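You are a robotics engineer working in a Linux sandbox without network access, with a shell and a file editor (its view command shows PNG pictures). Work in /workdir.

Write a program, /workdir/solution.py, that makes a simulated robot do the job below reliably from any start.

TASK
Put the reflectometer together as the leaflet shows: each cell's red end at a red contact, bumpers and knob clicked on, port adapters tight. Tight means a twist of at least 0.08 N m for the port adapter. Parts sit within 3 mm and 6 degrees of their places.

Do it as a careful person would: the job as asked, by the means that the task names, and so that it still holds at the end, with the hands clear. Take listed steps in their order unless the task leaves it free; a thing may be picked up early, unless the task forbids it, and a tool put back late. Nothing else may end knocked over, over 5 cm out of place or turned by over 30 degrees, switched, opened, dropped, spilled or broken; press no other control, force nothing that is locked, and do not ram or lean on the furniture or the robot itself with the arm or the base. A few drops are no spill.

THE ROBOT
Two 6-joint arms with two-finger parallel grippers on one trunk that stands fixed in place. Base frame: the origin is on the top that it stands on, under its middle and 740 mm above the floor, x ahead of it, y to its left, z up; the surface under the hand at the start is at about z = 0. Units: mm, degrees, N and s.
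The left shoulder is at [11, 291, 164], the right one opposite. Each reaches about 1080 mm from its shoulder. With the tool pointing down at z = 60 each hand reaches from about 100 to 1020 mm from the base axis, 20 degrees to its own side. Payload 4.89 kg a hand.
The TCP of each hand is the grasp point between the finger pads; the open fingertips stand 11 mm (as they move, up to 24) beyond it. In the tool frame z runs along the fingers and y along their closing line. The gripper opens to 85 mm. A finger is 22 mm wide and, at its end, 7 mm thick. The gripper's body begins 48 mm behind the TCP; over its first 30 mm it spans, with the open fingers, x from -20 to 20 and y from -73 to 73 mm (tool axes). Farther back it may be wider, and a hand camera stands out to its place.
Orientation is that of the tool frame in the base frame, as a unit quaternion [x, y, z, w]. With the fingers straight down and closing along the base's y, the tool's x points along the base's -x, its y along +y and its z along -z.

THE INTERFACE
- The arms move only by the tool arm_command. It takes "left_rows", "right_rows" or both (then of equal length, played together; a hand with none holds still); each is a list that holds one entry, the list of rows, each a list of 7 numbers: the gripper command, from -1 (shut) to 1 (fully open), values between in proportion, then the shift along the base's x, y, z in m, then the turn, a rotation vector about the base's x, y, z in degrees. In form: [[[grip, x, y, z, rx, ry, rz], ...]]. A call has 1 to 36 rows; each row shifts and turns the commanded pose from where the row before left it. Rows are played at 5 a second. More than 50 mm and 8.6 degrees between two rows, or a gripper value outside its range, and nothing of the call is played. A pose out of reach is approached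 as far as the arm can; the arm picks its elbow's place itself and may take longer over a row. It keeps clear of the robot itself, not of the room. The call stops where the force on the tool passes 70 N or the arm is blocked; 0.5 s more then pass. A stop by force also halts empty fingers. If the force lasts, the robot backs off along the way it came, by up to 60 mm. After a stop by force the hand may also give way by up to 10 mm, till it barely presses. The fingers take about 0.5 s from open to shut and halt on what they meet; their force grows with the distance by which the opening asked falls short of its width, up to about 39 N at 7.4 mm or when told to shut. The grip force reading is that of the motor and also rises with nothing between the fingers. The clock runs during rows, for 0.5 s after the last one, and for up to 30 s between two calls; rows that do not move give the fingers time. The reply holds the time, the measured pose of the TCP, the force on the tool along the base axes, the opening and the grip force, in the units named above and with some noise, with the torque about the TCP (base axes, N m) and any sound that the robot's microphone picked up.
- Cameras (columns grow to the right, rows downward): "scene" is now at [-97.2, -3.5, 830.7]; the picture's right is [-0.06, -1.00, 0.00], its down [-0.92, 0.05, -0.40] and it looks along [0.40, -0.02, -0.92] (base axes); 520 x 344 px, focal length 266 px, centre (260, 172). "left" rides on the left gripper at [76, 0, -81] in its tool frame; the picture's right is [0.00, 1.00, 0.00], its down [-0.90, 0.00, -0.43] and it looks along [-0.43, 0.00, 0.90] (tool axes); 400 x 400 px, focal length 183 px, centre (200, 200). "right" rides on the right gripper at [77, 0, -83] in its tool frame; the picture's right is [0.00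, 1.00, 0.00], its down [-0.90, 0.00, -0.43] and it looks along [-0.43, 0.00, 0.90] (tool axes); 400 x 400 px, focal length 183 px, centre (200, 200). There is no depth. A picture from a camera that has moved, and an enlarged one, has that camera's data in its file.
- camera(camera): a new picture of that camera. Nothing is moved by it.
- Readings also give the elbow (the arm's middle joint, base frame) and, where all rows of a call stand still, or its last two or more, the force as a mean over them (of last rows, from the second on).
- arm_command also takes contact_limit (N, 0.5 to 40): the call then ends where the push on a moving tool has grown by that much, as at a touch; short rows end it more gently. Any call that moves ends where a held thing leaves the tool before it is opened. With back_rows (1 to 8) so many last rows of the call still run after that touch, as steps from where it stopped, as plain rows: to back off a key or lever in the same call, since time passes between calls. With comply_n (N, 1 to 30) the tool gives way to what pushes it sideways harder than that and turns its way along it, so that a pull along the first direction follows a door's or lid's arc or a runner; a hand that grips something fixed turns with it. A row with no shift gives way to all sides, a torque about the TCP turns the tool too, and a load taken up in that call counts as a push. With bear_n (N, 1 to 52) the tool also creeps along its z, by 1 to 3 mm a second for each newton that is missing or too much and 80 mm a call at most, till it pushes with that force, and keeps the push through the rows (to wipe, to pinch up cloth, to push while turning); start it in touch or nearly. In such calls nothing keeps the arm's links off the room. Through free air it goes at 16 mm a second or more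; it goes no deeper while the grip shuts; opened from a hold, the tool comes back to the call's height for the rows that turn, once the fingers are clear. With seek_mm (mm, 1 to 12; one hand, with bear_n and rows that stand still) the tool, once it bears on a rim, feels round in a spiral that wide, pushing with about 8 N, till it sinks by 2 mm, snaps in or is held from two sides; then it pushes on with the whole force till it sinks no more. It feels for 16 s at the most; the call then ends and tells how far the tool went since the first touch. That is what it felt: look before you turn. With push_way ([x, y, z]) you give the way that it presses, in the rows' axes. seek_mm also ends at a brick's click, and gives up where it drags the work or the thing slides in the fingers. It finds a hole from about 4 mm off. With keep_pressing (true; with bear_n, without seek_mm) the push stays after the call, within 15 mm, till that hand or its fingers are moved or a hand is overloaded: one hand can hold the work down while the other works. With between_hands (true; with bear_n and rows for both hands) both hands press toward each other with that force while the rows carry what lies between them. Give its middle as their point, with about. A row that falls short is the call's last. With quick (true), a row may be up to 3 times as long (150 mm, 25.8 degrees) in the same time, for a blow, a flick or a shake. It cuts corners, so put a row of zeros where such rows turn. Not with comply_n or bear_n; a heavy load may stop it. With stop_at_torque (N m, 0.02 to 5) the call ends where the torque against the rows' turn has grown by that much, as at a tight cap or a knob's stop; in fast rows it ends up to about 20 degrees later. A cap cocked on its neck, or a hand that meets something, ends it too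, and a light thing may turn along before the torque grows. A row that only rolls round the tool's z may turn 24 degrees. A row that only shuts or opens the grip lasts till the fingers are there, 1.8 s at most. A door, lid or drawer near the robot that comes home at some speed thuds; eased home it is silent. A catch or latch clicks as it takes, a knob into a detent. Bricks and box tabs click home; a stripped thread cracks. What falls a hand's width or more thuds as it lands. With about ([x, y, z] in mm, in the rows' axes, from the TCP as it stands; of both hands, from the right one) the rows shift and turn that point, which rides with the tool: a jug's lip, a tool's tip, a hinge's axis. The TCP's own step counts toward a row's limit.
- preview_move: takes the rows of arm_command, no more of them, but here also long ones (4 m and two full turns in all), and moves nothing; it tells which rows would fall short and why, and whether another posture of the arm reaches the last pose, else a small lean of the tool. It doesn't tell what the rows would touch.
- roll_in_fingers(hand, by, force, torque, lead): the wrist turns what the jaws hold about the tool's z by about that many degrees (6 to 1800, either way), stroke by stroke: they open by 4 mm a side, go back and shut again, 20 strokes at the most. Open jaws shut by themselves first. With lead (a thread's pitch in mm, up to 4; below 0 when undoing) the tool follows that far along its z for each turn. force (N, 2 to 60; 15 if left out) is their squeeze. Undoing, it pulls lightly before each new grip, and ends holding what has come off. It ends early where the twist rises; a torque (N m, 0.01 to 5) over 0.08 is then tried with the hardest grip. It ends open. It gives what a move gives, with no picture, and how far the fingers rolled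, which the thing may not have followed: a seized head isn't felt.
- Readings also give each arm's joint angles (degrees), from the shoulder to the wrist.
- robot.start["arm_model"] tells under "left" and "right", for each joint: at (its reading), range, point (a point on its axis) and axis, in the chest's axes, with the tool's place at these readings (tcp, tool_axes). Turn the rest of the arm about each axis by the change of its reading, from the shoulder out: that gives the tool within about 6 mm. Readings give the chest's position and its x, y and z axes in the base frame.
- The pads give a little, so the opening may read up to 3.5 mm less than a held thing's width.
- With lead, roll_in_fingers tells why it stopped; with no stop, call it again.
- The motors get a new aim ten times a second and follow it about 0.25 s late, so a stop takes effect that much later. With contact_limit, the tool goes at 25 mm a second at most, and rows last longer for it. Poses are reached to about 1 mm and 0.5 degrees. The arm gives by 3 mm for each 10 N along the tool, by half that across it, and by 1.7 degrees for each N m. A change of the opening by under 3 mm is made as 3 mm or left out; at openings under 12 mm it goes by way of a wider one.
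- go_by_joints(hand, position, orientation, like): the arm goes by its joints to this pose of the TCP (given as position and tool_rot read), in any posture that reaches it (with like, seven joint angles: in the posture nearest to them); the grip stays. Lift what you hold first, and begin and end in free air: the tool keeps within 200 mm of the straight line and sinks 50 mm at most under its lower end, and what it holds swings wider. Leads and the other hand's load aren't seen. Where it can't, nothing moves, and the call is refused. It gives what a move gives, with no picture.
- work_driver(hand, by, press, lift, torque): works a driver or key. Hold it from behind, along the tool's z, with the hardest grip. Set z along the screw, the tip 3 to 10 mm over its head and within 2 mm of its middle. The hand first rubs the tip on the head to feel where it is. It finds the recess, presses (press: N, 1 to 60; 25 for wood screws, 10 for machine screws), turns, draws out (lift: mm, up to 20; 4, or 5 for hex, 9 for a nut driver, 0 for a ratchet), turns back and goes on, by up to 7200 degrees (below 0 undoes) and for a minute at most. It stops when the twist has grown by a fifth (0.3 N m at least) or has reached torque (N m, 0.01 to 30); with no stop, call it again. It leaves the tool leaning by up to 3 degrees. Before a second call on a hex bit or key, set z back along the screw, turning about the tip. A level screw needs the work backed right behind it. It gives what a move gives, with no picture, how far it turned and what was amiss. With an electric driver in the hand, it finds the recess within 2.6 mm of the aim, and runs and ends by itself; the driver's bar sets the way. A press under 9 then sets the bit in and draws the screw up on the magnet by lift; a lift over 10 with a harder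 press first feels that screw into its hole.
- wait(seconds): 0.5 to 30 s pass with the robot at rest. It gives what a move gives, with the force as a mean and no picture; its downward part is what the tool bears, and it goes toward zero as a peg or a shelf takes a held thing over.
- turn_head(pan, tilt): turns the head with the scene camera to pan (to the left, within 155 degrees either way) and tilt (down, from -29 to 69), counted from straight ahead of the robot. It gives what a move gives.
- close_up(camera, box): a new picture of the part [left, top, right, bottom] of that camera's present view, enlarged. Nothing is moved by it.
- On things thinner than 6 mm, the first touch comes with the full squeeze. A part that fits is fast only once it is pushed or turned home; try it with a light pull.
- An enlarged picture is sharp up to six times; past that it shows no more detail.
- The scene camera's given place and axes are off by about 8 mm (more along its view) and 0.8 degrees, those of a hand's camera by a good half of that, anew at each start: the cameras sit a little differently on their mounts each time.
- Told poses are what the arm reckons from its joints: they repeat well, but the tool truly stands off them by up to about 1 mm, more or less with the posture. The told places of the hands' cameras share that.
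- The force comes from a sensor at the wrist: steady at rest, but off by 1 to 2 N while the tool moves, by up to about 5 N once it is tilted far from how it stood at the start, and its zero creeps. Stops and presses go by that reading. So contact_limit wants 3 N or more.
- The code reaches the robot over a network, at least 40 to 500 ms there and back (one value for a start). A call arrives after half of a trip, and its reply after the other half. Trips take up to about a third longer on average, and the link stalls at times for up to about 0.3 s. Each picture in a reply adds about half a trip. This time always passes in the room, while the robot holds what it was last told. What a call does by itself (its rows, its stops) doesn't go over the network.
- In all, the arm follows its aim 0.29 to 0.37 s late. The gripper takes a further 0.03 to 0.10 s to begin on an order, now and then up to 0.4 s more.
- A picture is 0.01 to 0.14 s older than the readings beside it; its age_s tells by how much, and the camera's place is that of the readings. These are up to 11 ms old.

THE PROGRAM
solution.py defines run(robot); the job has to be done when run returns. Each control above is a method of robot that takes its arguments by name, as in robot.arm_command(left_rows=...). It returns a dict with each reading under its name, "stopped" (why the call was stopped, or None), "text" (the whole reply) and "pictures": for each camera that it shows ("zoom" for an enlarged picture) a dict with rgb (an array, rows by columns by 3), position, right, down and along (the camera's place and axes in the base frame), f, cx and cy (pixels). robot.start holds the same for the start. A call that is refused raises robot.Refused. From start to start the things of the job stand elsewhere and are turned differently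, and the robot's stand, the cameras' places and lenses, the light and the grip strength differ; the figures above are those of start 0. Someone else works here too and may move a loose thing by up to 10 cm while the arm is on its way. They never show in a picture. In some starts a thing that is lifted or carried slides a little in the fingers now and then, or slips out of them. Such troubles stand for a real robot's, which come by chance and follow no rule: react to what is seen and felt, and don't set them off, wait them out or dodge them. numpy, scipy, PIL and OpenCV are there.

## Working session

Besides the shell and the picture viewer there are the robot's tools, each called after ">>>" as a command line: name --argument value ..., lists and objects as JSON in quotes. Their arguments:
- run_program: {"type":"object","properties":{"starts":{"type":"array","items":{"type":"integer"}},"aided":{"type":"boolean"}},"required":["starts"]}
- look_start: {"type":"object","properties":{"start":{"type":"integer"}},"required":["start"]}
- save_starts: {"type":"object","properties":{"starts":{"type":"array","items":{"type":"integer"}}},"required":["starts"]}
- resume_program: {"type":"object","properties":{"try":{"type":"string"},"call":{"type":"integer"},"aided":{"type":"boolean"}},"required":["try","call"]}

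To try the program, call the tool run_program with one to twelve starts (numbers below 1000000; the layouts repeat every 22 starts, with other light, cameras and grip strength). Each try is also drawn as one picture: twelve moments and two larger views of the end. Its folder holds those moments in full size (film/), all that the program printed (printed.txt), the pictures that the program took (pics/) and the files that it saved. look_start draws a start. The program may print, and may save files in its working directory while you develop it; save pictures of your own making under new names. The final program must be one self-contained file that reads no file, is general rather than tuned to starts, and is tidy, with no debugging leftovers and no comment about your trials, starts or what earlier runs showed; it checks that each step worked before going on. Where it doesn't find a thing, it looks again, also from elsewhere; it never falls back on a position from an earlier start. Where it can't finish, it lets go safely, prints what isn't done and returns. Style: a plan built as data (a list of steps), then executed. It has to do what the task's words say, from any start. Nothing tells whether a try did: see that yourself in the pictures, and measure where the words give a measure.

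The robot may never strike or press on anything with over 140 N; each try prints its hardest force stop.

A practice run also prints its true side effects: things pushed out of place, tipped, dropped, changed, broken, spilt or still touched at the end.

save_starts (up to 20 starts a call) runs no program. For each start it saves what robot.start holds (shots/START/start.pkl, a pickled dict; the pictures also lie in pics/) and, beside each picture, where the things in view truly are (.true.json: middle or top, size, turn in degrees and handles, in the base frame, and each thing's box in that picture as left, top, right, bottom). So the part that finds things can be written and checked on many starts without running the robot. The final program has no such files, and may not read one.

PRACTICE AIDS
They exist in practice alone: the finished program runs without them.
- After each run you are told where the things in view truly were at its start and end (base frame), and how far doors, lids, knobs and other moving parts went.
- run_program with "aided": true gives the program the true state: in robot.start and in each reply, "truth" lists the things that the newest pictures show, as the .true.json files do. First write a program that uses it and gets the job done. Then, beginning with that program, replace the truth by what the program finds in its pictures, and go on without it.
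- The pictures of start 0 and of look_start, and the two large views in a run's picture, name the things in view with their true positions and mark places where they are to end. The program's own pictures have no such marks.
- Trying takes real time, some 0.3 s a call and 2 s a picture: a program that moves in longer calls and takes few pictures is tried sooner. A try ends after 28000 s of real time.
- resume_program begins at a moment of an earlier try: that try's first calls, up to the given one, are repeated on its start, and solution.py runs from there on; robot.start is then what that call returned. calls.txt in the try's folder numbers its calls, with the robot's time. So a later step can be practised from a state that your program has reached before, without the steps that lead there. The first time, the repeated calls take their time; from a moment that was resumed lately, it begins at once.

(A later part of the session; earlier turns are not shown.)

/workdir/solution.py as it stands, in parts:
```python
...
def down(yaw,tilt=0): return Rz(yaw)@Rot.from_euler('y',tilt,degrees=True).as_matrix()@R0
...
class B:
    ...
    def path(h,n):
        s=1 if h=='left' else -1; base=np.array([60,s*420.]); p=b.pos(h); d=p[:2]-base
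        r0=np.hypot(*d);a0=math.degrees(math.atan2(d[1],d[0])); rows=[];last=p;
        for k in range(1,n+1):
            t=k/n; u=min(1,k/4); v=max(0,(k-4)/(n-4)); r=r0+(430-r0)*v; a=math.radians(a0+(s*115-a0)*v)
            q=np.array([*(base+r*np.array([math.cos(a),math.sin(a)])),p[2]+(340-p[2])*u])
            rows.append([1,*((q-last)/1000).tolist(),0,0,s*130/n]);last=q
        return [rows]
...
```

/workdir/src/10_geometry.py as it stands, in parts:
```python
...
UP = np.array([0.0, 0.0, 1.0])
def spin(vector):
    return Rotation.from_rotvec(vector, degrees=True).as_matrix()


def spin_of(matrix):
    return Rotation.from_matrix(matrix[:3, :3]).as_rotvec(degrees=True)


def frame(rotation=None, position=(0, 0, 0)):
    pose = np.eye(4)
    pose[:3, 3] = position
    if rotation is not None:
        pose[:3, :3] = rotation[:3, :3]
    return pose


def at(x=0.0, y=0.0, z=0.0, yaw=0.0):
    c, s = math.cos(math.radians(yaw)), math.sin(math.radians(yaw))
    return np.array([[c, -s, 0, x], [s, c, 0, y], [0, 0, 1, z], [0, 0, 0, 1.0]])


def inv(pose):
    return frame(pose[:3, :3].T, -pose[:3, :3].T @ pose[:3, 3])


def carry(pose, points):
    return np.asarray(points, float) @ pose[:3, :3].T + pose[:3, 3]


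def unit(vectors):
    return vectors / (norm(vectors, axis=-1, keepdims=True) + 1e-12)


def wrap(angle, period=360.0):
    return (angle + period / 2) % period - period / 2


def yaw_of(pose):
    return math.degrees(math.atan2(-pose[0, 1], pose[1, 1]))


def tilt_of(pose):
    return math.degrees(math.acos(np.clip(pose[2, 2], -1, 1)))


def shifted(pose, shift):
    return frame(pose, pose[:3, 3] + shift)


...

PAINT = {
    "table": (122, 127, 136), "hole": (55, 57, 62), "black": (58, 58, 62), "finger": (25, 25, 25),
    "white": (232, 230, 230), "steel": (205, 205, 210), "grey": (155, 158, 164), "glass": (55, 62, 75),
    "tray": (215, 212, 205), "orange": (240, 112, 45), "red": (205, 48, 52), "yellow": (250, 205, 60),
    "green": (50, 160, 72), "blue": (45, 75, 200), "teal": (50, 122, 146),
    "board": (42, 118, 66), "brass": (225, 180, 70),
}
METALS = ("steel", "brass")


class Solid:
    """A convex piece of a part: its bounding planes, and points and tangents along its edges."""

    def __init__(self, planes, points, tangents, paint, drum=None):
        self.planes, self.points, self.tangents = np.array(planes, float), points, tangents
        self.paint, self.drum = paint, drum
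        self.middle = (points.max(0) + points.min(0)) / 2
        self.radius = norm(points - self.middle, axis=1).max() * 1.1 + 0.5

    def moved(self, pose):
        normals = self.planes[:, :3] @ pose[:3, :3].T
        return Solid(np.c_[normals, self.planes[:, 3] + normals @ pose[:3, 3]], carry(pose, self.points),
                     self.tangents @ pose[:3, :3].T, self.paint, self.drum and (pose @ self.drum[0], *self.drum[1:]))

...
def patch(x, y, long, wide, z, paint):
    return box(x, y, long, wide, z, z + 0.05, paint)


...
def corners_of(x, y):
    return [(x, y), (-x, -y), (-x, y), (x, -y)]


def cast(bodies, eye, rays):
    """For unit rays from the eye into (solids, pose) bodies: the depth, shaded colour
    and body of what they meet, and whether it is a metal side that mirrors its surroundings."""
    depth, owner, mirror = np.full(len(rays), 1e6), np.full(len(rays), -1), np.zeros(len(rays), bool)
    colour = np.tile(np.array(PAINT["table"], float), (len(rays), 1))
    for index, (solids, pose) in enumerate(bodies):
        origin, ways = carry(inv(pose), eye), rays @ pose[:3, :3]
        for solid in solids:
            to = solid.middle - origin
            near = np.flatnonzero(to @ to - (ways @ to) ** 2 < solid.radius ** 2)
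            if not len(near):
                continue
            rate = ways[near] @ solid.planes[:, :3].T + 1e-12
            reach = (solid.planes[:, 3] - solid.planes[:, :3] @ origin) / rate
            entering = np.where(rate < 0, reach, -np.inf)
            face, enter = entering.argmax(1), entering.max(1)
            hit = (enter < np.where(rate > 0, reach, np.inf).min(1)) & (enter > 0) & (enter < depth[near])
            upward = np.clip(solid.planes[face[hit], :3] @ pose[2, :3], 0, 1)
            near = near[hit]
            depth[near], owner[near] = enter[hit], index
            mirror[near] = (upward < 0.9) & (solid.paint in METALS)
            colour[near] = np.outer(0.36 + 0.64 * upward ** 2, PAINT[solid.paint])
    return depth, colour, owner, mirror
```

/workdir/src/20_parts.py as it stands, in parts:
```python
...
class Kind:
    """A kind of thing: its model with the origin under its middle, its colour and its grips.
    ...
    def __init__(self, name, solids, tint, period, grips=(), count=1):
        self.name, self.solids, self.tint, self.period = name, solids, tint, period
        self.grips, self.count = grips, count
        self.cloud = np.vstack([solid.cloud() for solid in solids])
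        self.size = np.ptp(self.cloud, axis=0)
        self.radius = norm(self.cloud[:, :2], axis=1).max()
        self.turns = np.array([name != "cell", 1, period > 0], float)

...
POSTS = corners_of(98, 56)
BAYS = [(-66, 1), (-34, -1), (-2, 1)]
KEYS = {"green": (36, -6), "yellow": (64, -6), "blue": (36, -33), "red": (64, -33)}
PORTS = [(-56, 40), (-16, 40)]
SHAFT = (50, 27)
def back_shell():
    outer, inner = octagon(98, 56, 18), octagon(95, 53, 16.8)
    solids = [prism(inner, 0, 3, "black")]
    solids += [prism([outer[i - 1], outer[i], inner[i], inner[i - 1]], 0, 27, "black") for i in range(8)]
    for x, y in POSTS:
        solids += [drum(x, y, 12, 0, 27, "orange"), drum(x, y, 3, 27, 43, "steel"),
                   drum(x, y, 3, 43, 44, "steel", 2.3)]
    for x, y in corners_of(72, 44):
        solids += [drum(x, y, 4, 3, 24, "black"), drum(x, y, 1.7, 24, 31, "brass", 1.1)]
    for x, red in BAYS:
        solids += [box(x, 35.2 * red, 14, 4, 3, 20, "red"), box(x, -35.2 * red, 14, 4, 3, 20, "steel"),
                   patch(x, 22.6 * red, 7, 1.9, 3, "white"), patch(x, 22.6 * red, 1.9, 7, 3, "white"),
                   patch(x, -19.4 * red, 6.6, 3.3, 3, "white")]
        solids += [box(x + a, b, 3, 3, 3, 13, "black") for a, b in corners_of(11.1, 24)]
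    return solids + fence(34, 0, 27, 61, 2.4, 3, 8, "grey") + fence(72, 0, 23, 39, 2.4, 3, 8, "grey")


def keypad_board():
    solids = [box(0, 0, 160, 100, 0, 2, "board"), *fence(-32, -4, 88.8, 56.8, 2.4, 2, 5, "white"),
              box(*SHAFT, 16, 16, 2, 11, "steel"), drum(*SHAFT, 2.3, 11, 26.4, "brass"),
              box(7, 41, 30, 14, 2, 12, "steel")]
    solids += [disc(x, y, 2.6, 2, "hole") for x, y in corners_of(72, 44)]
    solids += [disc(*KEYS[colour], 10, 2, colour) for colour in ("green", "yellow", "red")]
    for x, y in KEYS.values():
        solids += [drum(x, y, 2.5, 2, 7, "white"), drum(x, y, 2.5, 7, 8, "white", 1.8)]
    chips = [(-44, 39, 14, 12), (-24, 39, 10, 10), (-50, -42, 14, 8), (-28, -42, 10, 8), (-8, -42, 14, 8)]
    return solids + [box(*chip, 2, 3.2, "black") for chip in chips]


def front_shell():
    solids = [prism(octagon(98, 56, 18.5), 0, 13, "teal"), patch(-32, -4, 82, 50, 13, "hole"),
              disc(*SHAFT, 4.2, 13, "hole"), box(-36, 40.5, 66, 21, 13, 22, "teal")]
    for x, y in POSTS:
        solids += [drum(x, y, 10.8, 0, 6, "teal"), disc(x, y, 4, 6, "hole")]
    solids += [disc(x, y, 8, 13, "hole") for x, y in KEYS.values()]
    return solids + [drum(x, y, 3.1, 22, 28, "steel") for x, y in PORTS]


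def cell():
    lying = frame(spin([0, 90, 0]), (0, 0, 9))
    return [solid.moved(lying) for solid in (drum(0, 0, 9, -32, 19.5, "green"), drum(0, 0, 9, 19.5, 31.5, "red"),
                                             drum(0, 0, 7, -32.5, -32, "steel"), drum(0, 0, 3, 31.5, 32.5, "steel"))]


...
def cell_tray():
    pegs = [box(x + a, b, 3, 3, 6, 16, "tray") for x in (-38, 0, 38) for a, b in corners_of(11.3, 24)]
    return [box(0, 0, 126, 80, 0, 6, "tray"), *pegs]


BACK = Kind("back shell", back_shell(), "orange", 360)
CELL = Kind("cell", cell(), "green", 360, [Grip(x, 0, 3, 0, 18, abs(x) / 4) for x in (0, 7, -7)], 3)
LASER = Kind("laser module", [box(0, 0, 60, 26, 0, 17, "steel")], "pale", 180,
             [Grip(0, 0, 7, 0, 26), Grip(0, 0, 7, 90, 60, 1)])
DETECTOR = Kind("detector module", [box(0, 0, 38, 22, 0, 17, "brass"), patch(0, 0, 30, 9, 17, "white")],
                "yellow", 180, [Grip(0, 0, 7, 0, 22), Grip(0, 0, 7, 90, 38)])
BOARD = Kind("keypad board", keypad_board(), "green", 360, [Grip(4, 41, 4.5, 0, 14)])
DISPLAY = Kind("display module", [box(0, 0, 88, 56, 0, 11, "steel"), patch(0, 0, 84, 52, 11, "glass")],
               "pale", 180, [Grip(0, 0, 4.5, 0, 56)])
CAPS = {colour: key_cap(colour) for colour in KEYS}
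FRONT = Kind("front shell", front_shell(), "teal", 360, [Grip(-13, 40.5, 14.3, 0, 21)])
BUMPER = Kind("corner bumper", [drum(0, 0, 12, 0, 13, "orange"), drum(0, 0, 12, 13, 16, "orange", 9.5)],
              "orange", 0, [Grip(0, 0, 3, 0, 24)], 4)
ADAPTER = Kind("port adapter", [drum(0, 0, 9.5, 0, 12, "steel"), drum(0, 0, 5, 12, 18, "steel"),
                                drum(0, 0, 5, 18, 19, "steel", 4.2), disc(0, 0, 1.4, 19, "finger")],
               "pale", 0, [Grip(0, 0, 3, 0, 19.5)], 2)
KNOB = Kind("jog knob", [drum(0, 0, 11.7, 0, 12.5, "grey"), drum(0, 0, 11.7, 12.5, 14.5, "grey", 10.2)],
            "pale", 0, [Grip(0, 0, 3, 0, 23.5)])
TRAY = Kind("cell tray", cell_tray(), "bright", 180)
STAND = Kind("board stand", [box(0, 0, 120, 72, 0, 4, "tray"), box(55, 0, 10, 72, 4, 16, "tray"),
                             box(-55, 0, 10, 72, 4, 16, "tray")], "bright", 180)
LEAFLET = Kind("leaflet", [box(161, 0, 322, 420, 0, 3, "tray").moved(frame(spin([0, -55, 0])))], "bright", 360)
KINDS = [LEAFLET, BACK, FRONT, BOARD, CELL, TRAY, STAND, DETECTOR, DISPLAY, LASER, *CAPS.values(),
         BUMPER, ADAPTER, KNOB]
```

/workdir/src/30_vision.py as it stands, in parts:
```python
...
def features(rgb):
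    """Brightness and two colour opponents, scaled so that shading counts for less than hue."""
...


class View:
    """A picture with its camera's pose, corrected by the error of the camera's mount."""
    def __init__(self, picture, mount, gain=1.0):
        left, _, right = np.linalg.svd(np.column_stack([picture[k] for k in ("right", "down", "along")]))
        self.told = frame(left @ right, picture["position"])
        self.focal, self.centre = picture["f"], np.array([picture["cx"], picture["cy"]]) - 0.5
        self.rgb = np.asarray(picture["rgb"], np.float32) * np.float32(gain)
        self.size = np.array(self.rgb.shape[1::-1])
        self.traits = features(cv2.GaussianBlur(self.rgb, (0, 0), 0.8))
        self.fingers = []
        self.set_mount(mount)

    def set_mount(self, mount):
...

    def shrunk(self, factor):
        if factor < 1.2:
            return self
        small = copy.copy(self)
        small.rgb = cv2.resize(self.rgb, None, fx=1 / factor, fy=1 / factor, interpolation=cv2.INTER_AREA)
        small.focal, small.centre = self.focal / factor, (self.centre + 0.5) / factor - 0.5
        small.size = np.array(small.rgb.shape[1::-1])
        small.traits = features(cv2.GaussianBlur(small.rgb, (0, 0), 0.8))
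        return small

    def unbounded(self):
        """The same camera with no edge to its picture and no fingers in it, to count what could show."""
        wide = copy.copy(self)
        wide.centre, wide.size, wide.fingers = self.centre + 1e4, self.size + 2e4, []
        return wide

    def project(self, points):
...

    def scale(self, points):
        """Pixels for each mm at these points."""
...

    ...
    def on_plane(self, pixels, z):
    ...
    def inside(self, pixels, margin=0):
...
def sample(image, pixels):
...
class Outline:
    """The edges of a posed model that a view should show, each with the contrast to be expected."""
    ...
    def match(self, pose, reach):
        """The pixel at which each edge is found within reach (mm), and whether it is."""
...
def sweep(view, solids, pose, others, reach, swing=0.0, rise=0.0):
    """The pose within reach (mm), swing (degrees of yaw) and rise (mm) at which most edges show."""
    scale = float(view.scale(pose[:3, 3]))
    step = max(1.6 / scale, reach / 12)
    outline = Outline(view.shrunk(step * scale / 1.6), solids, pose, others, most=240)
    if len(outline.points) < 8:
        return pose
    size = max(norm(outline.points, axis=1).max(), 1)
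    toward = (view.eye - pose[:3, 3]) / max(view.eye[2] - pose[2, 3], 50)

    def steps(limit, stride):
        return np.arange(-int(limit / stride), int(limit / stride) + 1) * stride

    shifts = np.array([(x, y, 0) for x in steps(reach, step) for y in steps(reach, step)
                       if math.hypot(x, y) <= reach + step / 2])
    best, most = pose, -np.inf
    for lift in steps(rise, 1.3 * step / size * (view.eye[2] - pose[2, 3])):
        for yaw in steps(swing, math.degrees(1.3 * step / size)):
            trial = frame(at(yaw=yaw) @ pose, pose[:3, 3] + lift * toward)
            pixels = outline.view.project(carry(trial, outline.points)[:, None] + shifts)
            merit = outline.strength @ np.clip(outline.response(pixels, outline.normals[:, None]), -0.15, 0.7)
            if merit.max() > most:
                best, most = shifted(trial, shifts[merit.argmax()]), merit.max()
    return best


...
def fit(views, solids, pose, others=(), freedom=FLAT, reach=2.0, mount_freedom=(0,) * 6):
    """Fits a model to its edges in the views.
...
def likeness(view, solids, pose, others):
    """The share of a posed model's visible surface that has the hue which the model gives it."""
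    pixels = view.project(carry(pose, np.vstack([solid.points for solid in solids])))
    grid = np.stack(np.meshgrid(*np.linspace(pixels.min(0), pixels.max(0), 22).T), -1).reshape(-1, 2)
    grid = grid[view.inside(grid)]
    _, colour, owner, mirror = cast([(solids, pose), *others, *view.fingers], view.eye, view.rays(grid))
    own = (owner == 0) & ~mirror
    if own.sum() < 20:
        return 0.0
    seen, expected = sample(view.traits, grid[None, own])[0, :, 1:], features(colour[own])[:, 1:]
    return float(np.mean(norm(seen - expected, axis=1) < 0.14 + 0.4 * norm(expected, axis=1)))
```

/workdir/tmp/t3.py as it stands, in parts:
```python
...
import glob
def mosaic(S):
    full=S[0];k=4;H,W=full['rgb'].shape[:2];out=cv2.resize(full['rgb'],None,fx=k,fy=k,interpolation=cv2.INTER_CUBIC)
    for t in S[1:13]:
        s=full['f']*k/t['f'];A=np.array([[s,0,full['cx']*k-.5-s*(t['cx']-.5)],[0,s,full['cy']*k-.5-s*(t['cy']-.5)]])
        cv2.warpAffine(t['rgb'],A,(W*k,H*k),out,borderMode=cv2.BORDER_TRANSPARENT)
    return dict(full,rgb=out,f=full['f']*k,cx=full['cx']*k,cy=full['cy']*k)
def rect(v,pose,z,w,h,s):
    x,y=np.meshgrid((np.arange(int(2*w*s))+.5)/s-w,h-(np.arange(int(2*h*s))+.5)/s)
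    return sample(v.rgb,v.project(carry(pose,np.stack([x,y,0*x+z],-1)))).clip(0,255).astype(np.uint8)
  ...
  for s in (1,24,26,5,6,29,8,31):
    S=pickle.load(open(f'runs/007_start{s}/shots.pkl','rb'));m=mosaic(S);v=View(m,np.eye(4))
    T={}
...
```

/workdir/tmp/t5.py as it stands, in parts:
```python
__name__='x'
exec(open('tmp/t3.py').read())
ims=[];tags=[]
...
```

View /workdir/tmp/a.png

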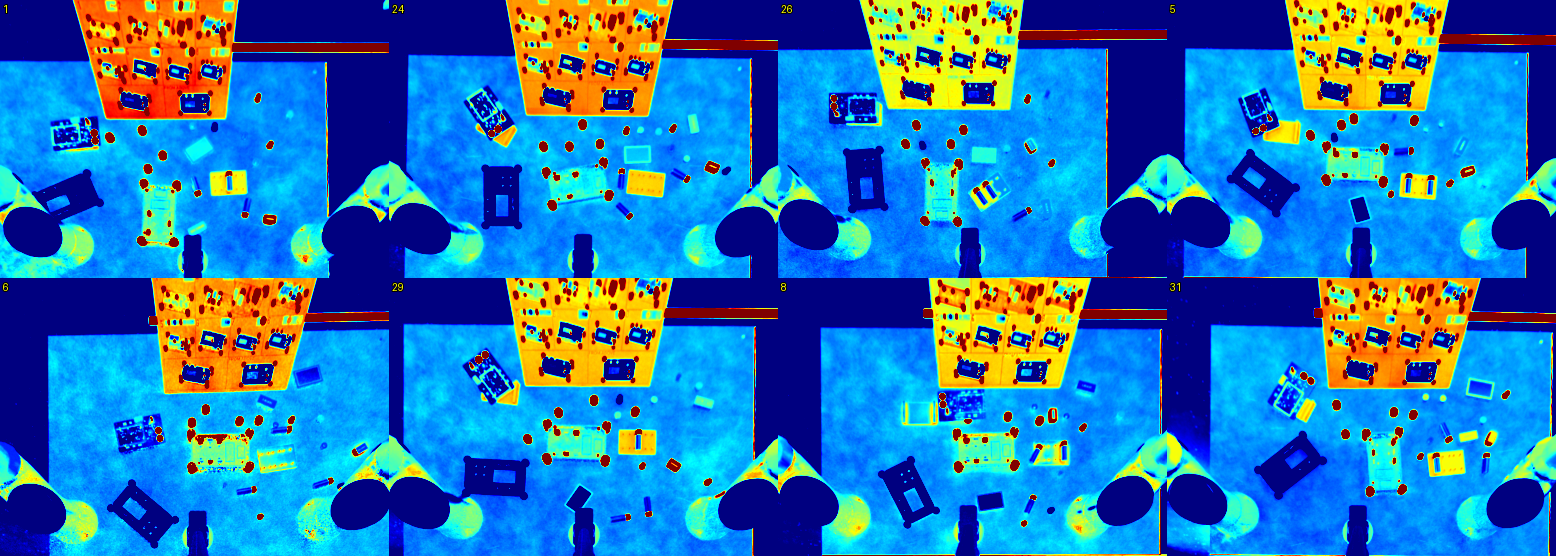

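```bash
cd /workdir; python3 - <<'E'
s=open('src/10_geometry.py').read()
a=s.index('PAINT = {');b=s.index('class Solid')
s=s[:a]+'''PAINT = {
    "table": (122, 127, 136), "hole": (55, 57, 62), "black": (58, 58, 62), "finger": (25, 25, 25),
    "white": (232, 230, 230), "grey": (155, 158, 164), "glass": (160, 163, 172), "tray": (220, 214, 202),
    "steel": (212, 212, 218), "chrome": (212, 212, 218), "brass": (245, 222, 150), "gilt": (235, 195, 90),
    "orange": (240, 112, 45), "red": (205, 48, 52), "yellow": (250, 205, 60), "green": (50, 160, 72),
    "blue": (45, 75, 200), "teal": (50, 122, 146), "board": (42, 118, 66),
}
SIDE_PAINT = {"brass": (85, 62, 20)}
MIRRORS = ("chrome", "gilt")


'''+s[b:]
s=s.replace('''            mirror[near] = (upward < 0.9) & (solid.paint in METALS)
            colour[near] = np.outer(0.36 + 0.64 * upward ** 2, PAINT[solid.paint])''','''            mirror[near] = (upward < 0.9) & (solid.paint in MIRRORS)
            top = np.array(PAINT[solid.paint])
            side = np.array(SIDE_PAINT.get(solid.paint, 0.36 * top))
            colour[near] = side + np.outer(upward ** 2, top - side)''')
s=s.replace('''        for solid in solids:
            to = solid.middle - origin
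            near = np.flatnonzero(to @ to - (ways @ to) ** 2 < solid.radius ** 2)
            if not len(near):
                continue
''','''        to = np.array([solid.middle for solid in solids]) - origin
        passing = (to ** 2).sum(1) - (ways @ to.T) ** 2 < np.array([solid.radius for solid in solids]) ** 2
        for which in np.flatnonzero(passing.any(0)):
            solid, near = solids[which], np.flatnonzero(passing[:, which])
''')
s+='''
def gap(boxes, pose, points, radii=0.0):
    """The least distance from posed boxes (low and high corners) to points or balls."""
    if not len(points):
        return np.inf
    local = carry(inv(pose), points)[:, None]
    outside = np.maximum(boxes[:, 0] - local, local - boxes[:, 1])
    distance = norm(np.maximum(outside, 0), axis=2) + np.minimum(outside.max(2), 0)
    return float((distance.min(1) - radii).min())

'''
open('src/10_geometry.py','w').write(s)

s=open('src/20_parts.py').read()
s=s.replace('27, 43, "steel"','27, 43, "chrome"').replace('43, 44, "steel"','43, 44, "chrome"').replace('24, 31, "brass"','24, 31, "gilt"').replace('3, 20, "steel"','3, 20, "chrome"')
s=s.replace('2, 11, "steel"','2, 11, "chrome"').replace('26.4, "brass"','26.4, "gilt"').replace('2, 12, "steel"','2, 12, "chrome"').replace('22, 28, "steel"','22, 28, "chrome"')
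s=s.replace('-32, "steel"','-32, "chrome"').replace('32.5, "steel"','32.5, "chrome"').replace('5, 12, 18, "steel"','5, 12, 18, "chrome"').replace('18, 19, "steel"','18, 19, "chrome"')
s=s.replace('''[box(0, 0, 38, 22, 0, 17, "brass"), patch(0, 0, 30, 9, 17, "white")],
                "yellow", 180, [''','''[box(0, 0, 38, 22, 0, 17, "brass")], "yellow pale", 180,
                [''')
s=s.replace('cell_tray(), "bright"','cell_tray(), "bright warm"').replace('"tray")], "bright", 180','"tray")], "bright warm", 180').replace('"bright", 360','"warm", 360')
s=s.replace('''        self.size = np.ptp(self.cloud, axis=0)
''','''        self.bounds = np.array([[self.cloud.min(0), self.cloud.max(0)]])
        self.size = np.ptp(self.cloud, axis=0)
''')
s=s.replace('''KINDS = [LEAFLET, BACK, FRONT, BOARD, CELL, TRAY, STAND, DETECTOR, DISPLAY, LASER, *CAPS.values(),
         BUMPER, ADAPTER, KNOB]
''','''LOOSE = [FRONT, BOARD, CELL, TRAY, STAND, DISPLAY, LASER, DETECTOR, *CAPS.values(), BUMPER, ADAPTER, KNOB]

# --------------------------------------------------------------------------- the plan

# A part, the part that takes it, its place on that, the depth of the fit (mm) and how it is made fast.
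Step = namedtuple("Step", "kind base seat depth finish")

PLAN = [
    *(Step(CELL, BACK, at(x, 0, 3, 90 * red), 17, "lay") for x, red in BAYS),
    Step(LASER, BACK, at(34, 0, 3, 90), 5, "lay"),
    Step(DETECTOR, BACK, at(72, 0, 3, 90), 5, "lay"),
    Step(BOARD, BACK, at(0, 0, 24), 7, "lay"),
    *(Step(CAPS[colour], BOARD, at(*KEYS[colour], 2), 6, "lay") for colour in ("red", "blue", "yellow", "green")),
    Step(DISPLAY, BOARD, at(-32, -4, 2), 3, "lay"),
    Step(FRONT, BACK, at(0, 0, 27), 17, "lay"),
    *(Step(BUMPER, BACK, at(x, y, 33), 11, "click") for x, y in POSTS),
    *(Step(ADAPTER, FRONT, at(x, y, 22), 6, "screw") for x, y in PORTS),
    Step(KNOB, BOARD, at(*SHAFT, 18), 8.5, "click"),
]
''')
open('src/20_parts.py','w').write(s)

s=open('src/30_vision.py').read()
s=s.replace('''        self.rgb = np.asarray(picture["rgb"], np.float32) * np.float32(gain)
        self.size = np.array(self.rgb.shape[1::-1])
        self.traits = features(cv2.GaussianBlur(self.rgb, (0, 0), 0.8))
        self.fingers = []
        self.set_mount(mount)
''','''        self.robot = []
        rgb = np.asarray(picture["rgb"], np.float32)
        glare = np.clip((rgb.min(2, keepdims=True) - 215) / 30, 0, 1)
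        self.set_colours(rgb * np.float32(gain + glare * (np.max(gain) - gain)))
        self.set_mount(mount)

    def set_colours(self, rgb):
        self.rgb, self.size = rgb, np.array(rgb.shape[1::-1])
        self.traits = features(cv2.GaussianBlur(rgb, (0, 0), 0.8))
''')
a=s.index("        small.rgb = cv2.resize");b=s.index("        return small")
s=s[:a]+'''        small.set_colours(cv2.resize(self.rgb, None, fx=1 / factor, fy=1 / factor, interpolation=cv2.INTER_AREA))
        small.focal, small.centre = self.focal / factor, (self.centre + 0.5) / factor - 0.5
'''+s[b:]
s=s.replace('''    def unbounded(self):''','''    def unshaded(self):
        flat = copy.copy(self)
        flat.set_colours(self.rgb * 130 / (self.rgb.max(2, keepdims=True) + 5))
        return flat

    def unbounded(self):''')
s=s.replace('.fingers','.robot').replace('no fingers in it','no robot in it')
s=s.replace('''    """The pose within reach (mm), swing (degrees of yaw) and rise (mm) at which most edges show."""''','''    """The pose within reach (mm), swing (degrees of yaw) and rise (mm) where most edges show, and their share."""''')
s=s.replace('''    if len(outline.points) < 8:
        return pose
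    size''','''    if len(outline.points) < 8:
        return pose, 0.0
    size''').replace('''merit.max()
    return best
''','''merit.max()
    return best, most / outline.strength.sum() / 0.7
''')
s=s.replace("< 0.14 + 0.4 * norm(expected, axis=1)))","< 0.16 + np.minimum(0.7 * norm(expected, axis=1), 0.3)))")
open('src/30_vision.py','w').write(s)
E
cat > src/40_survey.py <<'E'
# --------------------------------------------------------------------------- finding things

WORK_AREA = np.array([[-70, -680], [730, 680]])
HUES = {"red": (-18, 9, 0.5), "orange": (9, 31, 0.5), "yellow": (31, 68, 0.28), "green": (90, 165, 0.25),
        "teal": (172, 208, 0.38), "blue": (212, 250, 0.5)}


@dataclass(eq=False)
class Thing:
    kind: Kind
    pose: np.ndarray
    seen_close: bool = False

    @property
    def body(self):
        return self.kind.solids, self.pose

    @property
    def cloud(self):
        return carry(self.pose, self.kind.cloud)


def white_balance(view):
    """The gains that give the bench its nominal colour in a view that shows much of it."""
    grid = np.stack(np.meshgrid(*np.linspace([0, 0], view.size - 1, 70).T), -1).reshape(-1, 2)
    ground = view.on_plane(grid, 0)
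    colours = sample(view.rgb, grid[None, (abs(ground[:, 0] - 280) < 220) & (abs(ground[:, 1]) < 450)])[0] + 1
    colours = colours[np.ptp(colours, axis=1) < 0.35 * colours.max(1)]
    low, high = np.percentile(colours[:, 1], [55, 80])
    return np.array(PAINT["table"]) / np.median(colours[(colours[:, 1] >= low) & (colours[:, 1] <= high)], axis=0)


class Chart:
    """A view redrawn as from straight above, a pixel to the mm, and the coloured patches in it."""

    def __init__(self, view, area, z=12.0):
        self.view, self.corner, self.z, self.known = view, np.array(area[0], int), z, {}
        x, y = np.meshgrid(*(np.arange(int(a), int(b)) for a, b in zip(*area)))
        pixels = view.project(np.stack([x, y, np.full(x.shape, z)], -1))
        self.valid = view.inside(pixels)
        self.rgb = cv2.GaussianBlur(sample(view.rgb, pixels), (0, 0), 0.7)
        self.hue, self.saturation, self.value = cv2.split(cv2.cvtColor(self.rgb, cv2.COLOR_RGB2HSV))

    def masks(self, tint):
        if tint in HUES:
            low, high, least = HUES[tint]
            return [((self.hue - low) % 360 < high - low) & (self.saturation > least) & (self.value > 45)]
        grey = self.saturation < 0.3
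        if tint == "warm":
            return [grey & (cv2.blur(self.rgb[..., 0] - self.rgb[..., 2], (5, 5)) > -0.025 * self.value)]
        if tint == "bright":
            return [grey & (self.value > level) for level in (165, 195)]
        ground = cv2.medianBlur(np.clip(self.value / 1.5, 0, 255).astype(np.uint8), 61) * 1.5 + 1
        ratio = self.value / ground
        return [grey & (ratio > 1.3), (ratio > 1.15) | (ratio < 0.7), grey & ((ratio > 1.08) | (ratio < 0.8))]

    def patches(self, tint):
        """The middle, yaw, length and width of each patch of a tint, with and without its thin parts."""
        if tint not in self.known:
            self.known[tint] = []
            for mask, trim in itertools.product(self.masks(tint), (1, 5)):
                mask = cv2.morphologyEx((mask & self.valid).astype(np.uint8), cv2.MORPH_CLOSE, np.ones((3, 3)))
                mask = cv2.morphologyEx(mask, cv2.MORPH_OPEN, np.ones((trim, trim)))
                for contour in cv2.findContours(mask, cv2.RETR_LIST, cv2.CHAIN_APPROX_SIMPLE)[0]:
                    middle, sides, yaw = cv2.minAreaRect(contour)
                    if min(sides) >= 5 and cv2.contourArea(contour, True) <= 0:
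                        self.known[tint].append((np.array([*(self.corner + middle), self.z]),
                                                 yaw + 90 * (sides[1] > sides[0]), max(sides), min(sides)))
        return self.known[tint]

    def guesses(self, kind):
        """Rough poses of what might be things of a kind, each with how far off (mm, degrees) it may be."""
        guesses = []
        for middle, yaw, long, wide in itertools.chain(*map(self.patches, kind.tint.split())):
            if (0.6 * kind.size[0] < long < 1.15 * kind.size[0] + 22 and 0.4 * kind.size[1] < wide < kind.size[1] + 26
                    and all(norm(middle[:2] - pose[:2, 3]) > 5 for pose, _, _ in guesses)):
                swing = kind.period and (90 if long < 1.35 * wide else min(600 / kind.radius, 25))
                guesses += [(at(*middle[:2], 0, yaw + turn), 10 + kind.radius / 8, swing)
                            for turn in (0, 180)[:1 + (kind.period == 360)]]
        return guesses


def confirm(view, kind, pose, others, loose_height=False):
    """Fits a resting thing to a view from a pose close by; gives its pose and how well it is borne out."""
    tilt = 6 if kind is BOARD else 3 * (kind is CELL and loose_height)
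    freedom = kind.freedom((20, 20, 10 * loose_height), (tilt, tilt, 20))
    if kind.radius > 80:
        pose = fit([view.shrunk(2)], kind.solids, pose, others, freedom, 6).pose
    result = fit([view], kind.solids, pose, others, freedom)
    seen = min(1.0, 2.5 * result.edges / max(len(Outline(view.unbounded(), kind.solids, result.pose, ()).points), 1))
    return result.pose, seen * result.support * min(1.0, likeness(view, kind.solids, result.pose, others) / 0.7)


def find_leaflet(chart):
    """The leaflet on its easel, told from the bench by its warmer hue."""
    view, best = chart.view.shrunk(4).unshaded(), (None, 0.3)
    for middle, _, long, wide in chart.patches("warm"):
        if long > 330 and wide > 60:
            pose, _ = sweep(view, LEAFLET.solids, at(middle[0] - wide / 2, middle[1]), (), 100, 12)
            best = max(best, sweep(view, LEAFLET.solids, pose, (), 15, 3), key=lambda each: each[1])
    return best[0]


def find_shell(chart, kind):
    """The back shell with what has been fitted to it, from two of its posts that lie diagonally apart."""
    posts = []
    for middle, _, long, _ in chart.patches("orange"):
        if 12 < long < 60 and all(norm(middle - other) > 8 for other in posts):
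            posts.append(middle)
    view, slant, found = chart.view, math.degrees(math.atan2(*POSTS[0][::-1])), []
    for a, b in itertools.combinations((view.on_plane(view.project(post), 22) for post in posts), 2):
        if abs(norm(b - a) / norm(POSTS[0]) - 2) < 0.15:
            for turn in (slant, -slant, 180 + slant, 180 - slant):
                pose = at(*(a + b)[:2] / 2, 0, math.degrees(math.atan2(*(b - a)[1::-1])) + turn)
                found.append(sweep(view.shrunk(2), kind.solids, pose, (), 12, 3))
    found = [confirm(view, kind, sweep(view, kind.solids, pose, (), 6, 2, 25)[0], (), True)
             for pose, _ in sorted(found, key=lambda each: -each[1])[:4]]
    return max([(None, 0.5), *found], key=lambda each: each[1])[0]


def find_loose(chart, kind, things):
    """The things of a kind that a chart shows besides the known things, the likeliest first."""
    view, others, trials = chart.view, [thing.body for thing in things], []
    for pose, reach, swing in chart.guesses(kind):
        ray = unit(pose[:3, 3] + UP * chart.z - view.eye)
        owner = cast(others + view.robot, view.eye, ray[None])[2][0]
        under = things[owner].kind if 0 <= owner < len(things) else None
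        if owner < 0 or under in (TRAY, STAND) and kind.tint in HUES or kind.radius > 60 and under in LOOSE:
            floor = 14 if kind is BOARD else 5 * (under in (TRAY, STAND))
            trials.append(sweep(view, kind.solids, shifted(pose, ray * floor / ray[2]), others, reach, swing))
    trials = [confirm(view, kind, pose, others, kind.radius > 80)
              for pose, share in sorted(trials, key=lambda each: -each[1])[:2 * kind.count + 4] if share > 0.15]
    found = []
    for pose, merit in sorted(trials, key=lambda each: -each[1]):
        note("  candidate", kind.name, pose[:3, 3], yaw_of(pose), merit)  #DEV
        if merit > 0.5 and all(norm((thing.pose - pose)[:2, 3]) > 0.8 * kind.size[1] for thing in found):
            found.append(Thing(kind, pose))
    return found

E
cat > src/50_arm.py <<'E'
# --------------------------------------------------------------------------- the arms

UPPER_ARM, FOREARM, SIDESTEP, WRIST_LINK, TOOL_LENGTH = 425, 392, 134, 100, 242
DOWN = frame(np.diag([-1.0, 1.0, -1.0]))
HEAD_POST = np.array([[0, 0, 0, 55], *([5 - z / 9, 0, z, 27] for z in range(40, 600, 25))], float)


class Setback(Exception):
    """Something did not go as planned, and the step has to be taken up again."""


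def tip_reach(opening):
    """How far the fingertips stand beyond the TCP."""
    return math.sqrt(57 ** 2 - (opening / 2 - 6) ** 2) - 33


def hand_boxes(opening):
    """The hand in its tool frame: pads, fingers, knuckles and links on both sides, then body, camera and wrist."""
    half, tip = opening / 2, tip_reach(opening)
    side = np.array([[(-11, half, tip - 37), (11, half + 7.3, tip)],
                     [(-8, half + 7, tip - 37), (8, half + 13.3, tip - 7)],
                     [(-19, half + 1, tip - 62), (19, half + 28, tip - 36)],
                     [(-19, 0, -90), (19, max(61, half + 31), -48)]])
    middle = [[(-38, -43, -142), (38, 43, -70)], [(38, -24, -125), (98, 24, -84)], [(-45, -45, -300), (45, 45, -140)]]
    return np.concatenate([side, np.sort(side * [1, -1, 1], axis=1), middle])


def hand_solids(opening):
    return [box(*(low + high)[:2] / 2, *(high - low)[:2] + 1, low[2], high[2] + 0.8, "finger")
            for low, high in hand_boxes(opening + 1)[:8]]


def between(start, end, share):
    return frame(spin(share * spin_of(end @ inv(start))) @ start[:3, :3], start[:3, 3] + share * (end - start)[:3, 3])


class Arm:
    """One arm with its gripper and camera, what it was last told and what it holds."""

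    def __init__(self, rig, name):
        self.rig, self.name, self.side = rig, name, 1 if name == "right" else -1
        self.shoulder = np.add(rig.state["arm_model"][name]["point"][0], rig.state["chest position"])
        self.aim, self.grip = self.pose, 1.0
        self.mount, self.gain, self.calibrated = np.eye(4), None, False
        self.held, self.hold = None, None
        picture = rig.state["pictures"].get(name) or rig.call("camera", camera=name)["pictures"][name]
        self.lens = View(picture, self.mount)
        self.camera = inv(self.pose) @ self.lens.told
        self.rest = self.pose_at([-160 * self.side, 430, 300, 0, 0, 0])

    @property
    def pose(self):
        return frame(Rotation.from_quat(self.reading("tool_rot")).as_matrix(), self.reading("position"))

    def reading(self, what):
        return self.rig.state[f"{self.name}_{what}"]

    def posture(self, tool):
        """A tool pose as the arm's heading, its reach, the height, the wrist's roll and the tool's slant."""
        x, y, _ = tool[:3, 3] - TOOL_LENGTH * tool[:3, 2] - self.shoulder
        reach = math.sqrt(max(x * x + y * y - SIDESTEP ** 2, 0))
        heading = wrap(math.degrees(math.atan2(y, x) - self.side * math.atan2(SIDESTEP, reach)))
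        axes = at(yaw=-heading)[:3, :3] @ tool[:3, :3]
        link = unit(np.array([-axes[2, 2], 0, axes[0, 2]]))
        roll = math.degrees(math.atan2(-link @ axes[:, 1], -link @ axes[:, 0]))
        return np.array([heading, reach, tool[2, 3], roll, *axes[:2, 2]])

    def pose_at(self, posture):
        heading, reach, height, roll, x, y = posture
        along = np.array([x, y, -math.sqrt(1 - x * x - y * y)])
        back = unit(np.array([along[2], 0, -along[0]]))
        tool = frame(np.column_stack([back, np.cross(along, back), along]),
                     (reach + TOOL_LENGTH * x, self.side * SIDESTEP + TOOL_LENGTH * y, height))
        return at(*self.shoulder[:2], 0, heading) @ tool @ at(yaw=-roll)

    def limbs(self, tool):
        """Balls (x, y, z, radius) that fill the arm from its foot to its wrist, or None if out of reach."""
        heading, reach, _, roll, x, _ = self.posture(tool)
        link, level = unit(np.array([-tool[2, 2], x])), self.shoulder[2]
        out, up = np.array([reach, tool[2, 3] - TOOL_LENGTH * tool[2, 2] - level]) - WRIST_LINK * link
        span = math.hypot(out, up)
        if not 157 < span < 805 or reach < 60 or abs(roll) > 171:
            return None
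        angle = math.atan2(up, out) + math.acos((span ** 2 + UPPER_ARM ** 2 - FOREARM ** 2) / (2 * span * UPPER_ARM))
        ahead, above = UPPER_ARM * math.cos(angle), level + UPPER_ARM * math.sin(angle)
        joints = np.array([[0, 0, 0, 76], [0, 0, 70, 60], [0, 0, level, 60], [0, 138, level, 62],
                           [ahead, 138, above, 58], [ahead, 7, above, 55], [out, 7, level + up, 42]], float)
        balls = np.vstack([np.linspace(a, b, int(norm(b - a) / 35) + 2) for a, b in zip(joints, joints[1:])])
        return np.c_[carry(at(*self.shoulder[:2], 0, heading), balls[:, :3] * [1, self.side, 1]), balls[:, 3]]

    def swing(self, start, end):
        """The way between two poses that turns the arm about its foot, as a function of the share gone."""
        a, b = self.posture(start), self.posture(end)
        return lambda share: self.pose_at(a + share * (b - a))

    def rows(self, poses, start):
        return [[self.grip, *((b - a)[:3, 3] / 1000).tolist(), *spin_of(b @ inv(a)).tolist()]
                for a, b in zip([start, *poses], poses)]

    def command(self, tool, **arguments):
        reply = self.rig.call(tool, **arguments)
        miss = inv(self.aim) @ self.pose
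        if reply["stopped"] or norm(miss[:3, 3]) > 2.5 or norm(spin_of(miss)) > 1.5 or "bear_n" in arguments:
            self.aim = self.pose
        return reply

    def play(self, poses, **options):
        """Leads the tool through poses, one to a row; tells whether it got to the last."""
        for first in range(0, len(poses), 36):
            rows = self.rows(poses[first:first + 36], self.aim)
            goal = self.aim = poses[first + len(rows) - 1]
            self.command("arm_command", **{self.name + "_rows": [rows]}, **options)
            if self.aim is not goal:
                return False
        return True

    def go(self, *goals, pace=45.0):
        """Moves through free air by way of the goals, gathering speed and slowing down at each."""
        poses = []
        for start, end in zip([self.aim, *goals], goals):
            near = norm((end - start)[:3, 3]) < 100 and norm(spin_of(end @ inv(start))) < 10
            way = functools.partial(between, start, end) if near else self.swing(start, end)
            for count in itertools.count(1 + int(norm((end - start)[:3, 3]) / pace)):
                speed = np.minimum(np.minimum(np.arange(count), np.arange(count)[::-1]) + 0.7, 2)
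                leg = [way(share) for share in np.cumsum(speed) / speed.sum()]
                rows = np.array(self.rows(leg, start))
                if norm(rows[:, 1:4], axis=1).max() <= pace / 1000 and norm(rows[:, 4:], axis=1).max() <= 8.5:
                    break
            poses += leg
        if not self.play(poses + poses[-1:]):
            raise Setback(f"the {self.name} arm did not get where it was sent")

    def creep(self, goal, pace, limit):
        """Moves straight toward a pose until the push on the tool grows by limit; tells whether it got there."""
        count = max(1, math.ceil(norm((goal - self.aim)[:3, 3]) / pace))
        return self.play([between(self.aim, goal, (i + 1) / count) for i in range(count)], contact_limit=limit)

    def bear(self, force, rows=3, **options):
        """Presses straight down."""
        return self.command("arm_command", **{self.name + "_rows": [self.rows([self.aim] * rows, self.aim)]},
                            bear_n=force, push_way=[0, 0, -1], **options)

    def can_go(self, *goals):
        """Asks the robot whether it could pass through the goals without meeting itself."""
        poses = []
        for start, end in zip([self.aim, *goals], goals):
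            change = abs(self.posture(end) - self.posture(start))
            count = 1 + int(max(change[0] / 22, change[3] / 70))
            poses += [self.swing(start, end)((i + 1) / count) for i in range(count)]
        try:
            return "fall short" not in self.rig.robot.preview_move(
                **{self.name + "_rows": [self.rows(poses[:36], self.aim)]})["text"]
        except self.rig.robot.Refused:
            return True

    def jaws(self, opening):
        self.grip = float(np.clip(opening / 42.5 - 1, -1, 1))
        self.play([self.aim])
        return self.reading("opening")

    def look(self, points=None, margin=0.0):
        """A picture from the hand's camera, enlarged to the points and a margin (mm) round them."""
        if points is None:
            picture = self.rig.call("camera", camera=self.name)["pictures"][self.name]
        else:
            lens = self.lens
            lens.told = self.pose @ self.camera
            lens.set_mount(self.mount)
            pixels, spare = lens.project(points), margin * lens.scale(points)[:, None]
            low, high = np.maximum((pixels - spare).min(0), 0), np.minimum((pixels + spare).max(0), lens.size)
            side = int(np.clip(max(high - low), lens.size[0] / 6 + 1, lens.size[0] * 0.8))
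            left, top = (int(v) for v in np.clip((low + high - side) / 2, 0, lens.size - side))
            picture = self.rig.call("close_up", camera=self.name,
                                    box=[left, top, left + side, top + side])["pictures"]["zoom"]
        if self.gain is None:
            self.gain = white_balance(View(picture, self.mount))
        view = View(picture, self.mount, self.gain)
        view.robot = [(hand_solids(self.reading("opening")), self.pose)]
        record(self, picture, view)  #DEV
        return view


class Rig:
    """The robot with its latest readings, its two arms and the camera on its head."""

    def __init__(self, robot):
        self.robot, self.state = robot, dict(robot.start)
        self.arms = [Arm(self, "right"), Arm(self, "left")]
        self.mount = np.eye(4)

    def call(self, tool, **arguments):
        try:
            reply = getattr(self.robot, tool)(**arguments)
        except self.robot.Refused as refusal:
            raise Setback(f"{tool} was refused: {refusal}") from refusal
        self.state.update(reply)
        return reply

    def other(self, arm):
        return self.arms[arm is self.arms[0]]

    def overview(self, zoom=4):
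        """The bench as the head sees it, pieced together from enlarged pictures."""
        whole = self.call("camera", camera="scene")["pictures"]["scene"]
        plain, rgb = View(whole, self.mount), cv2.resize(np.float32(whole["rgb"]), None, fx=zoom, fy=zoom)
        tile = plain.size // zoom
        far, near = plain.project([[640, 0, 0], [-40, 0, 0]])[:, 1]
        for top in np.linspace(far, near - tile[1], math.ceil((near - far) / tile[1] - 0.15)):
            middle = plain.on_plane([plain.centre[0], top + tile[1] / 2], 0)[0]
            first, last = plain.project([[middle, 620, 0], [middle, -620, 0]])[:, 0]
            count = math.ceil((last - first) / tile[0])
            for left in np.linspace(first, last - tile[0], count):
                x, y = (int(v) for v in np.clip([left, top], 0, plain.size - tile))
                part = self.call("close_up", camera="scene",
                                 box=[x, y, x + int(tile[0]), y + int(tile[1])])["pictures"]["zoom"]
                exposure = plain.rgb[y:y + tile[1], x:x + tile[0]].mean() / np.mean(part["rgb"])
                k = zoom * whole["f"] / part["f"]
                warp = [[k, 0, zoom * whole["cx"] - 0.5 - k * (part["cx"] - 0.5)],
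                        [0, k, zoom * whole["cy"] - 0.5 - k * (part["cy"] - 0.5)]]
                cv2.warpAffine(np.float32(part["rgb"] * exposure), np.array(warp), rgb.shape[1::-1], rgb,
                               borderMode=cv2.BORDER_TRANSPARENT)
        picture = dict(whole, rgb=rgb, **{key: zoom * whole[key] for key in ("f", "cx", "cy")})
        record(None, picture, None)  #DEV
        return View(picture, self.mount, white_balance(plain))

E
cat > src/60_job.py <<'E'
# --------------------------------------------------------------------------- the job

# A way to take a thing: by which arm and grip, the tool's pose in the thing's frame, its lean and its cost.
Pick = namedtuple("Pick", "arm grip grasp lean direct cost")


def grasp_pose(kind, grip, turn, lean, direct):
    """The tool's pose in a part's frame. A leaning tool leans away from its camera, the pads upright."""
    sine = math.sin(math.radians(lean))
    offset = 6 * min(1.0, abs(sine) / 0.4) * np.sign(sine)
    floor = grip.z if direct or kind.radius > 80 else 1.8
    tips = at(grip.x, grip.y, floor + (11 - abs(offset)) * abs(sine), grip.yaw + turn)
    return tips @ frame(spin([0, lean, 0])) @ DOWN @ at(offset, 0, -tip_reach(grip.width))


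def alike(kind):
    """The turns that leave a kind of part looking the same."""
    return [at(yaw=yaw) for yaw in range(0, 360, kind.period or 15)]


class Job:
    def __init__(self, robot):
        self.rig = Rig(robot)
        self.leaflet, self.work, self.loose = None, None, []
        self.fitted = [Thing(BACK, np.eye(4))]
        self.failed_picks = []

    # ---- what is where

    @property
    def things(self):
        return [thing for thing in (self.leaflet, self.work, *self.loose) if thing]

    def bodies(self, but=None):
        return [thing.body for thing in self.things if thing is not but]

    def obstacles(self, but=None):
        return np.vstack([np.empty((0, 3))] + [thing.cloud for thing in self.things if thing is not but])

    @property
    def ceiling(self):
        """A height that clears everything on the bench but the leaflet."""
        return max(thing.cloud[:, 2].max() for thing in (self.work, *self.loose)) + 14

    def base_of(self, step):
        return next(part for part in self.fitted if part.kind is step.base)

    def seat_of(self, step):
        return self.work.pose @ self.base_of(step).pose @ step.seat

    def missing(self, kind):
        return kind.count - sum(thing.kind is kind for thing in self.fitted + self.loose)

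    def list_loose(self, chart, kinds):
        for kind in kinds:
            if self.missing(kind) > 0:
                self.loose += find_loose(chart, kind, self.things)[:self.missing(kind)]

    def survey(self):
        """Finds everything anew with the head's camera, the arms out of its way."""
        for arm in self.rig.arms:
            self.park(arm)
        self.rig.call("turn_head", pan=0, tilt=64)
        view = self.rig.overview()
        chart, kind = Chart(view, WORK_AREA), self.work.kind if self.work else BACK
        leaflet, shell = find_leaflet(chart), find_shell(chart, kind)
        note("survey", leaflet, shell)  #DEV
        if leaflet is None or shell is None:
            raise Setback("the leaflet and the back shell were not both found")
        self.leaflet, self.work = Thing(LEAFLET, leaflet), Thing(kind, at(*shell[:2, 3], 0, yaw_of(shell)))
        if not all(arm.calibrated for arm in self.rig.arms):
            for arm in reversed(self.rig.arms):
                self.calibrate(arm)
            self.rig.mount = inv(view.told) @ self.work.pose @ inv(shell) @ view.pose
            view.set_mount(self.rig.mount)
            chart = Chart(view, WORK_AREA)
            self.leaflet.pose = next(pose for pose in (find_leaflet(chart), leaflet) if pose is not None)
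        self.loose = []
        self.list_loose(chart, LOOSE)
        note("missing", [(k.name, self.missing(k)) for k in LOOSE if self.missing(k)])  #DEV

    def calibrate(self, arm):
        """Finds how a hand's camera sits on its mount, by looking at the back shell from three sides."""
        self.park(self.rig.other(arm))
        work, views, poses = self.work, [], []
        arm.mount = np.eye(4)
        heading = arm.posture(shifted(DOWN, work.pose[:3, 3]))[0]
        for roll, height in ((-105, 130), (0, 180), (105, 130)):
            tool = at(*work.pose[:2, 3], height, heading + roll * arm.side) @ at(x=30) @ DOWN
            tool = max((shifted(tool, [x, 0, 0]) for x in (0, 25, 50, 75)), key=lambda t: min(self.room(arm, t), 35))
            self.travel(arm, tool)
            views.append(arm.look(work.cloud, 20))
            pose, _ = sweep(views[-1], work.kind.solids, poses[-1] if poses else work.pose, (), 40, 3, 18)
            pose, merit = confirm(views[-1], work.kind, pose, (), True)
            note("calibration view", pose, merit)  #DEV
            if merit < 0.4:
                raise Setback(f"the {arm.name} camera did not find the back shell")
            poses.append(pose)
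        system = np.vstack([np.c_[-view.pose[:3, :3], np.eye(3)[:, :2]] for view in views])
        *shift, x, y = np.linalg.lstsq(system, np.concatenate([pose[:3, 3] for pose in poses]), rcond=None)[0]
        for view in views:
            view.set_mount(at(*shift))
        pose = at(x, y, 0, yaw_of(poses[1]))
        for reach in (3.0, 1.5):
            pose, support, _, mount = fit(views, work.kind.solids, pose, reach=reach, mount_freedom=(5, 5, 5, 1, 1, 1))
        note("calibrated", arm.name, pose, support, mount[:3, 3], spin_of(mount))  #DEV
        if support < 0.6:
            raise Setback(f"the {arm.name} camera's views of the back shell disagree")
        work.pose, work.seen_close, arm.mount, arm.calibrated = pose, True, mount, True

    # ---- keeping clear

    def room(self, arm, tool):
        """How far the hand and its load are from the robot itself; far below 0 if the pose is out of reach."""
        limbs, other = arm.limbs(tool), self.rig.other(arm)
        if limbs is None:
            return -1000.0
        balls = np.vstack([HEAD_POST, other.limbs(other.rest)])
        apart = (norm(limbs[:, None, :3] - balls[:, :3], axis=2) - limbs[:, 3:] - balls[:, 3]).min()
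        balls = np.vstack([balls, limbs[:-4]])
        load = gap(arm.held.bounds, tool @ arm.hold, balls[:, :3], balls[:, 3]) + 15 if arm.held else np.inf
        return min(apart, load, gap(hand_boxes(60), tool, balls[:, :3], balls[:, 3]))

    def strain(self, arm, tool, opening, points):
        """The cost of working at a pose: 0 with room all round, infinite where the hand does not fit."""
        room = self.room(arm, tool)
        clear = gap(hand_boxes(opening), tool, points) if room > 5 else -1
        return np.inf if clear < 0 else max(0, 32 - room) / 2 + max(0, 10 - clear) ** 2 / 8

    def route(self, arm, start, goal):
        """The poses to pass on the lowest way between two poses that keeps clear of things."""
        points = self.obstacles()
        points = points[points[:, 2] > 30]

        def clearance(tool):
            load = gap(arm.held.bounds, tool @ arm.hold, points) if arm.held else np.inf
            return min(self.room(arm, tool) - 10, load, gap(hand_boxes(60), tool, points), 12)

        enough, options = min(clearance(start), clearance(goal)) - 2, []
        for lift, outward in itertools.product((0, 50, 120, 260), (0, 70)):
            ends = [arm.posture(pose) + [0, 0, lift, 0, 0, 0] for pose in (start, goal)]
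            for posture in ends:
                posture[1] += np.clip(400 - posture[1], -outward, outward)
                posture[2] = min(posture[2], 340)
            vias = [arm.pose_at(posture) for posture in ends]
            way = arm.swing(*vias)
            options.append((min(clearance(way(share)) for share in np.linspace(0, 1, 24)), vias))
            if options[-1][0] >= enough:
                return [goal] if lift == outward == 0 else [*vias, goal]
        return [*max(options, key=lambda option: option[0])[1], goal]

    def travel(self, arm, goal, *first):
        """Takes the hand to a pose in free air, after the poses that lead it clear of where it is."""
        arm.go(*first, *self.route(arm, [arm.aim, *first][-1], goal))

    def park(self, arm):
        if norm((arm.aim - arm.rest)[:3, 3]) > 20:
            height = arm.aim[2, 3] if self.leaflet else 330
            self.travel(arm, arm.rest, shifted(arm.aim, UP * max(0, height - arm.aim[2, 3])))

    # ---- choosing how to take a part and how to bring it

    def near(self, pose, kind, but=None):
        """The points of things that a hand working at a part in this pose could meet."""
        points = self.obstacles(but)
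        return points[norm(points[:, :2] - pose[:2, 3], axis=1) < kind.radius + 50 + 1.6 * points[:, 2]]

    def hover(self, tool, thing_pose, kind):
        """The tool pose raised so that the part in it is above everything else."""
        return shifted(tool, UP * max(0, self.ceiling - carry(thing_pose, kind.cloud)[:, 2].min()))

    def deliveries(self, arm, kind, hold, width, places, roll=0.0):
        """The poses among places that an arm can bring a part to, with their costs, the best first."""
        points, options = self.near(places[0], kind), []
        for place in places:
            tool = place @ inv(hold)
            cost = self.strain(arm, tool, width + 4, points) + abs(arm.posture(tool)[3] - roll) / 120
            if cost < np.inf:
                cost += self.strain(arm, self.hover(tool, place, kind), width, points[:0])
            if cost < np.inf:
                options.append((cost, place))
        return sorted(options, key=lambda option: option[0])

    def picks(self, thing, step):
        """The ways to take a thing, the best first. Those that are not direct only serve to move it."""
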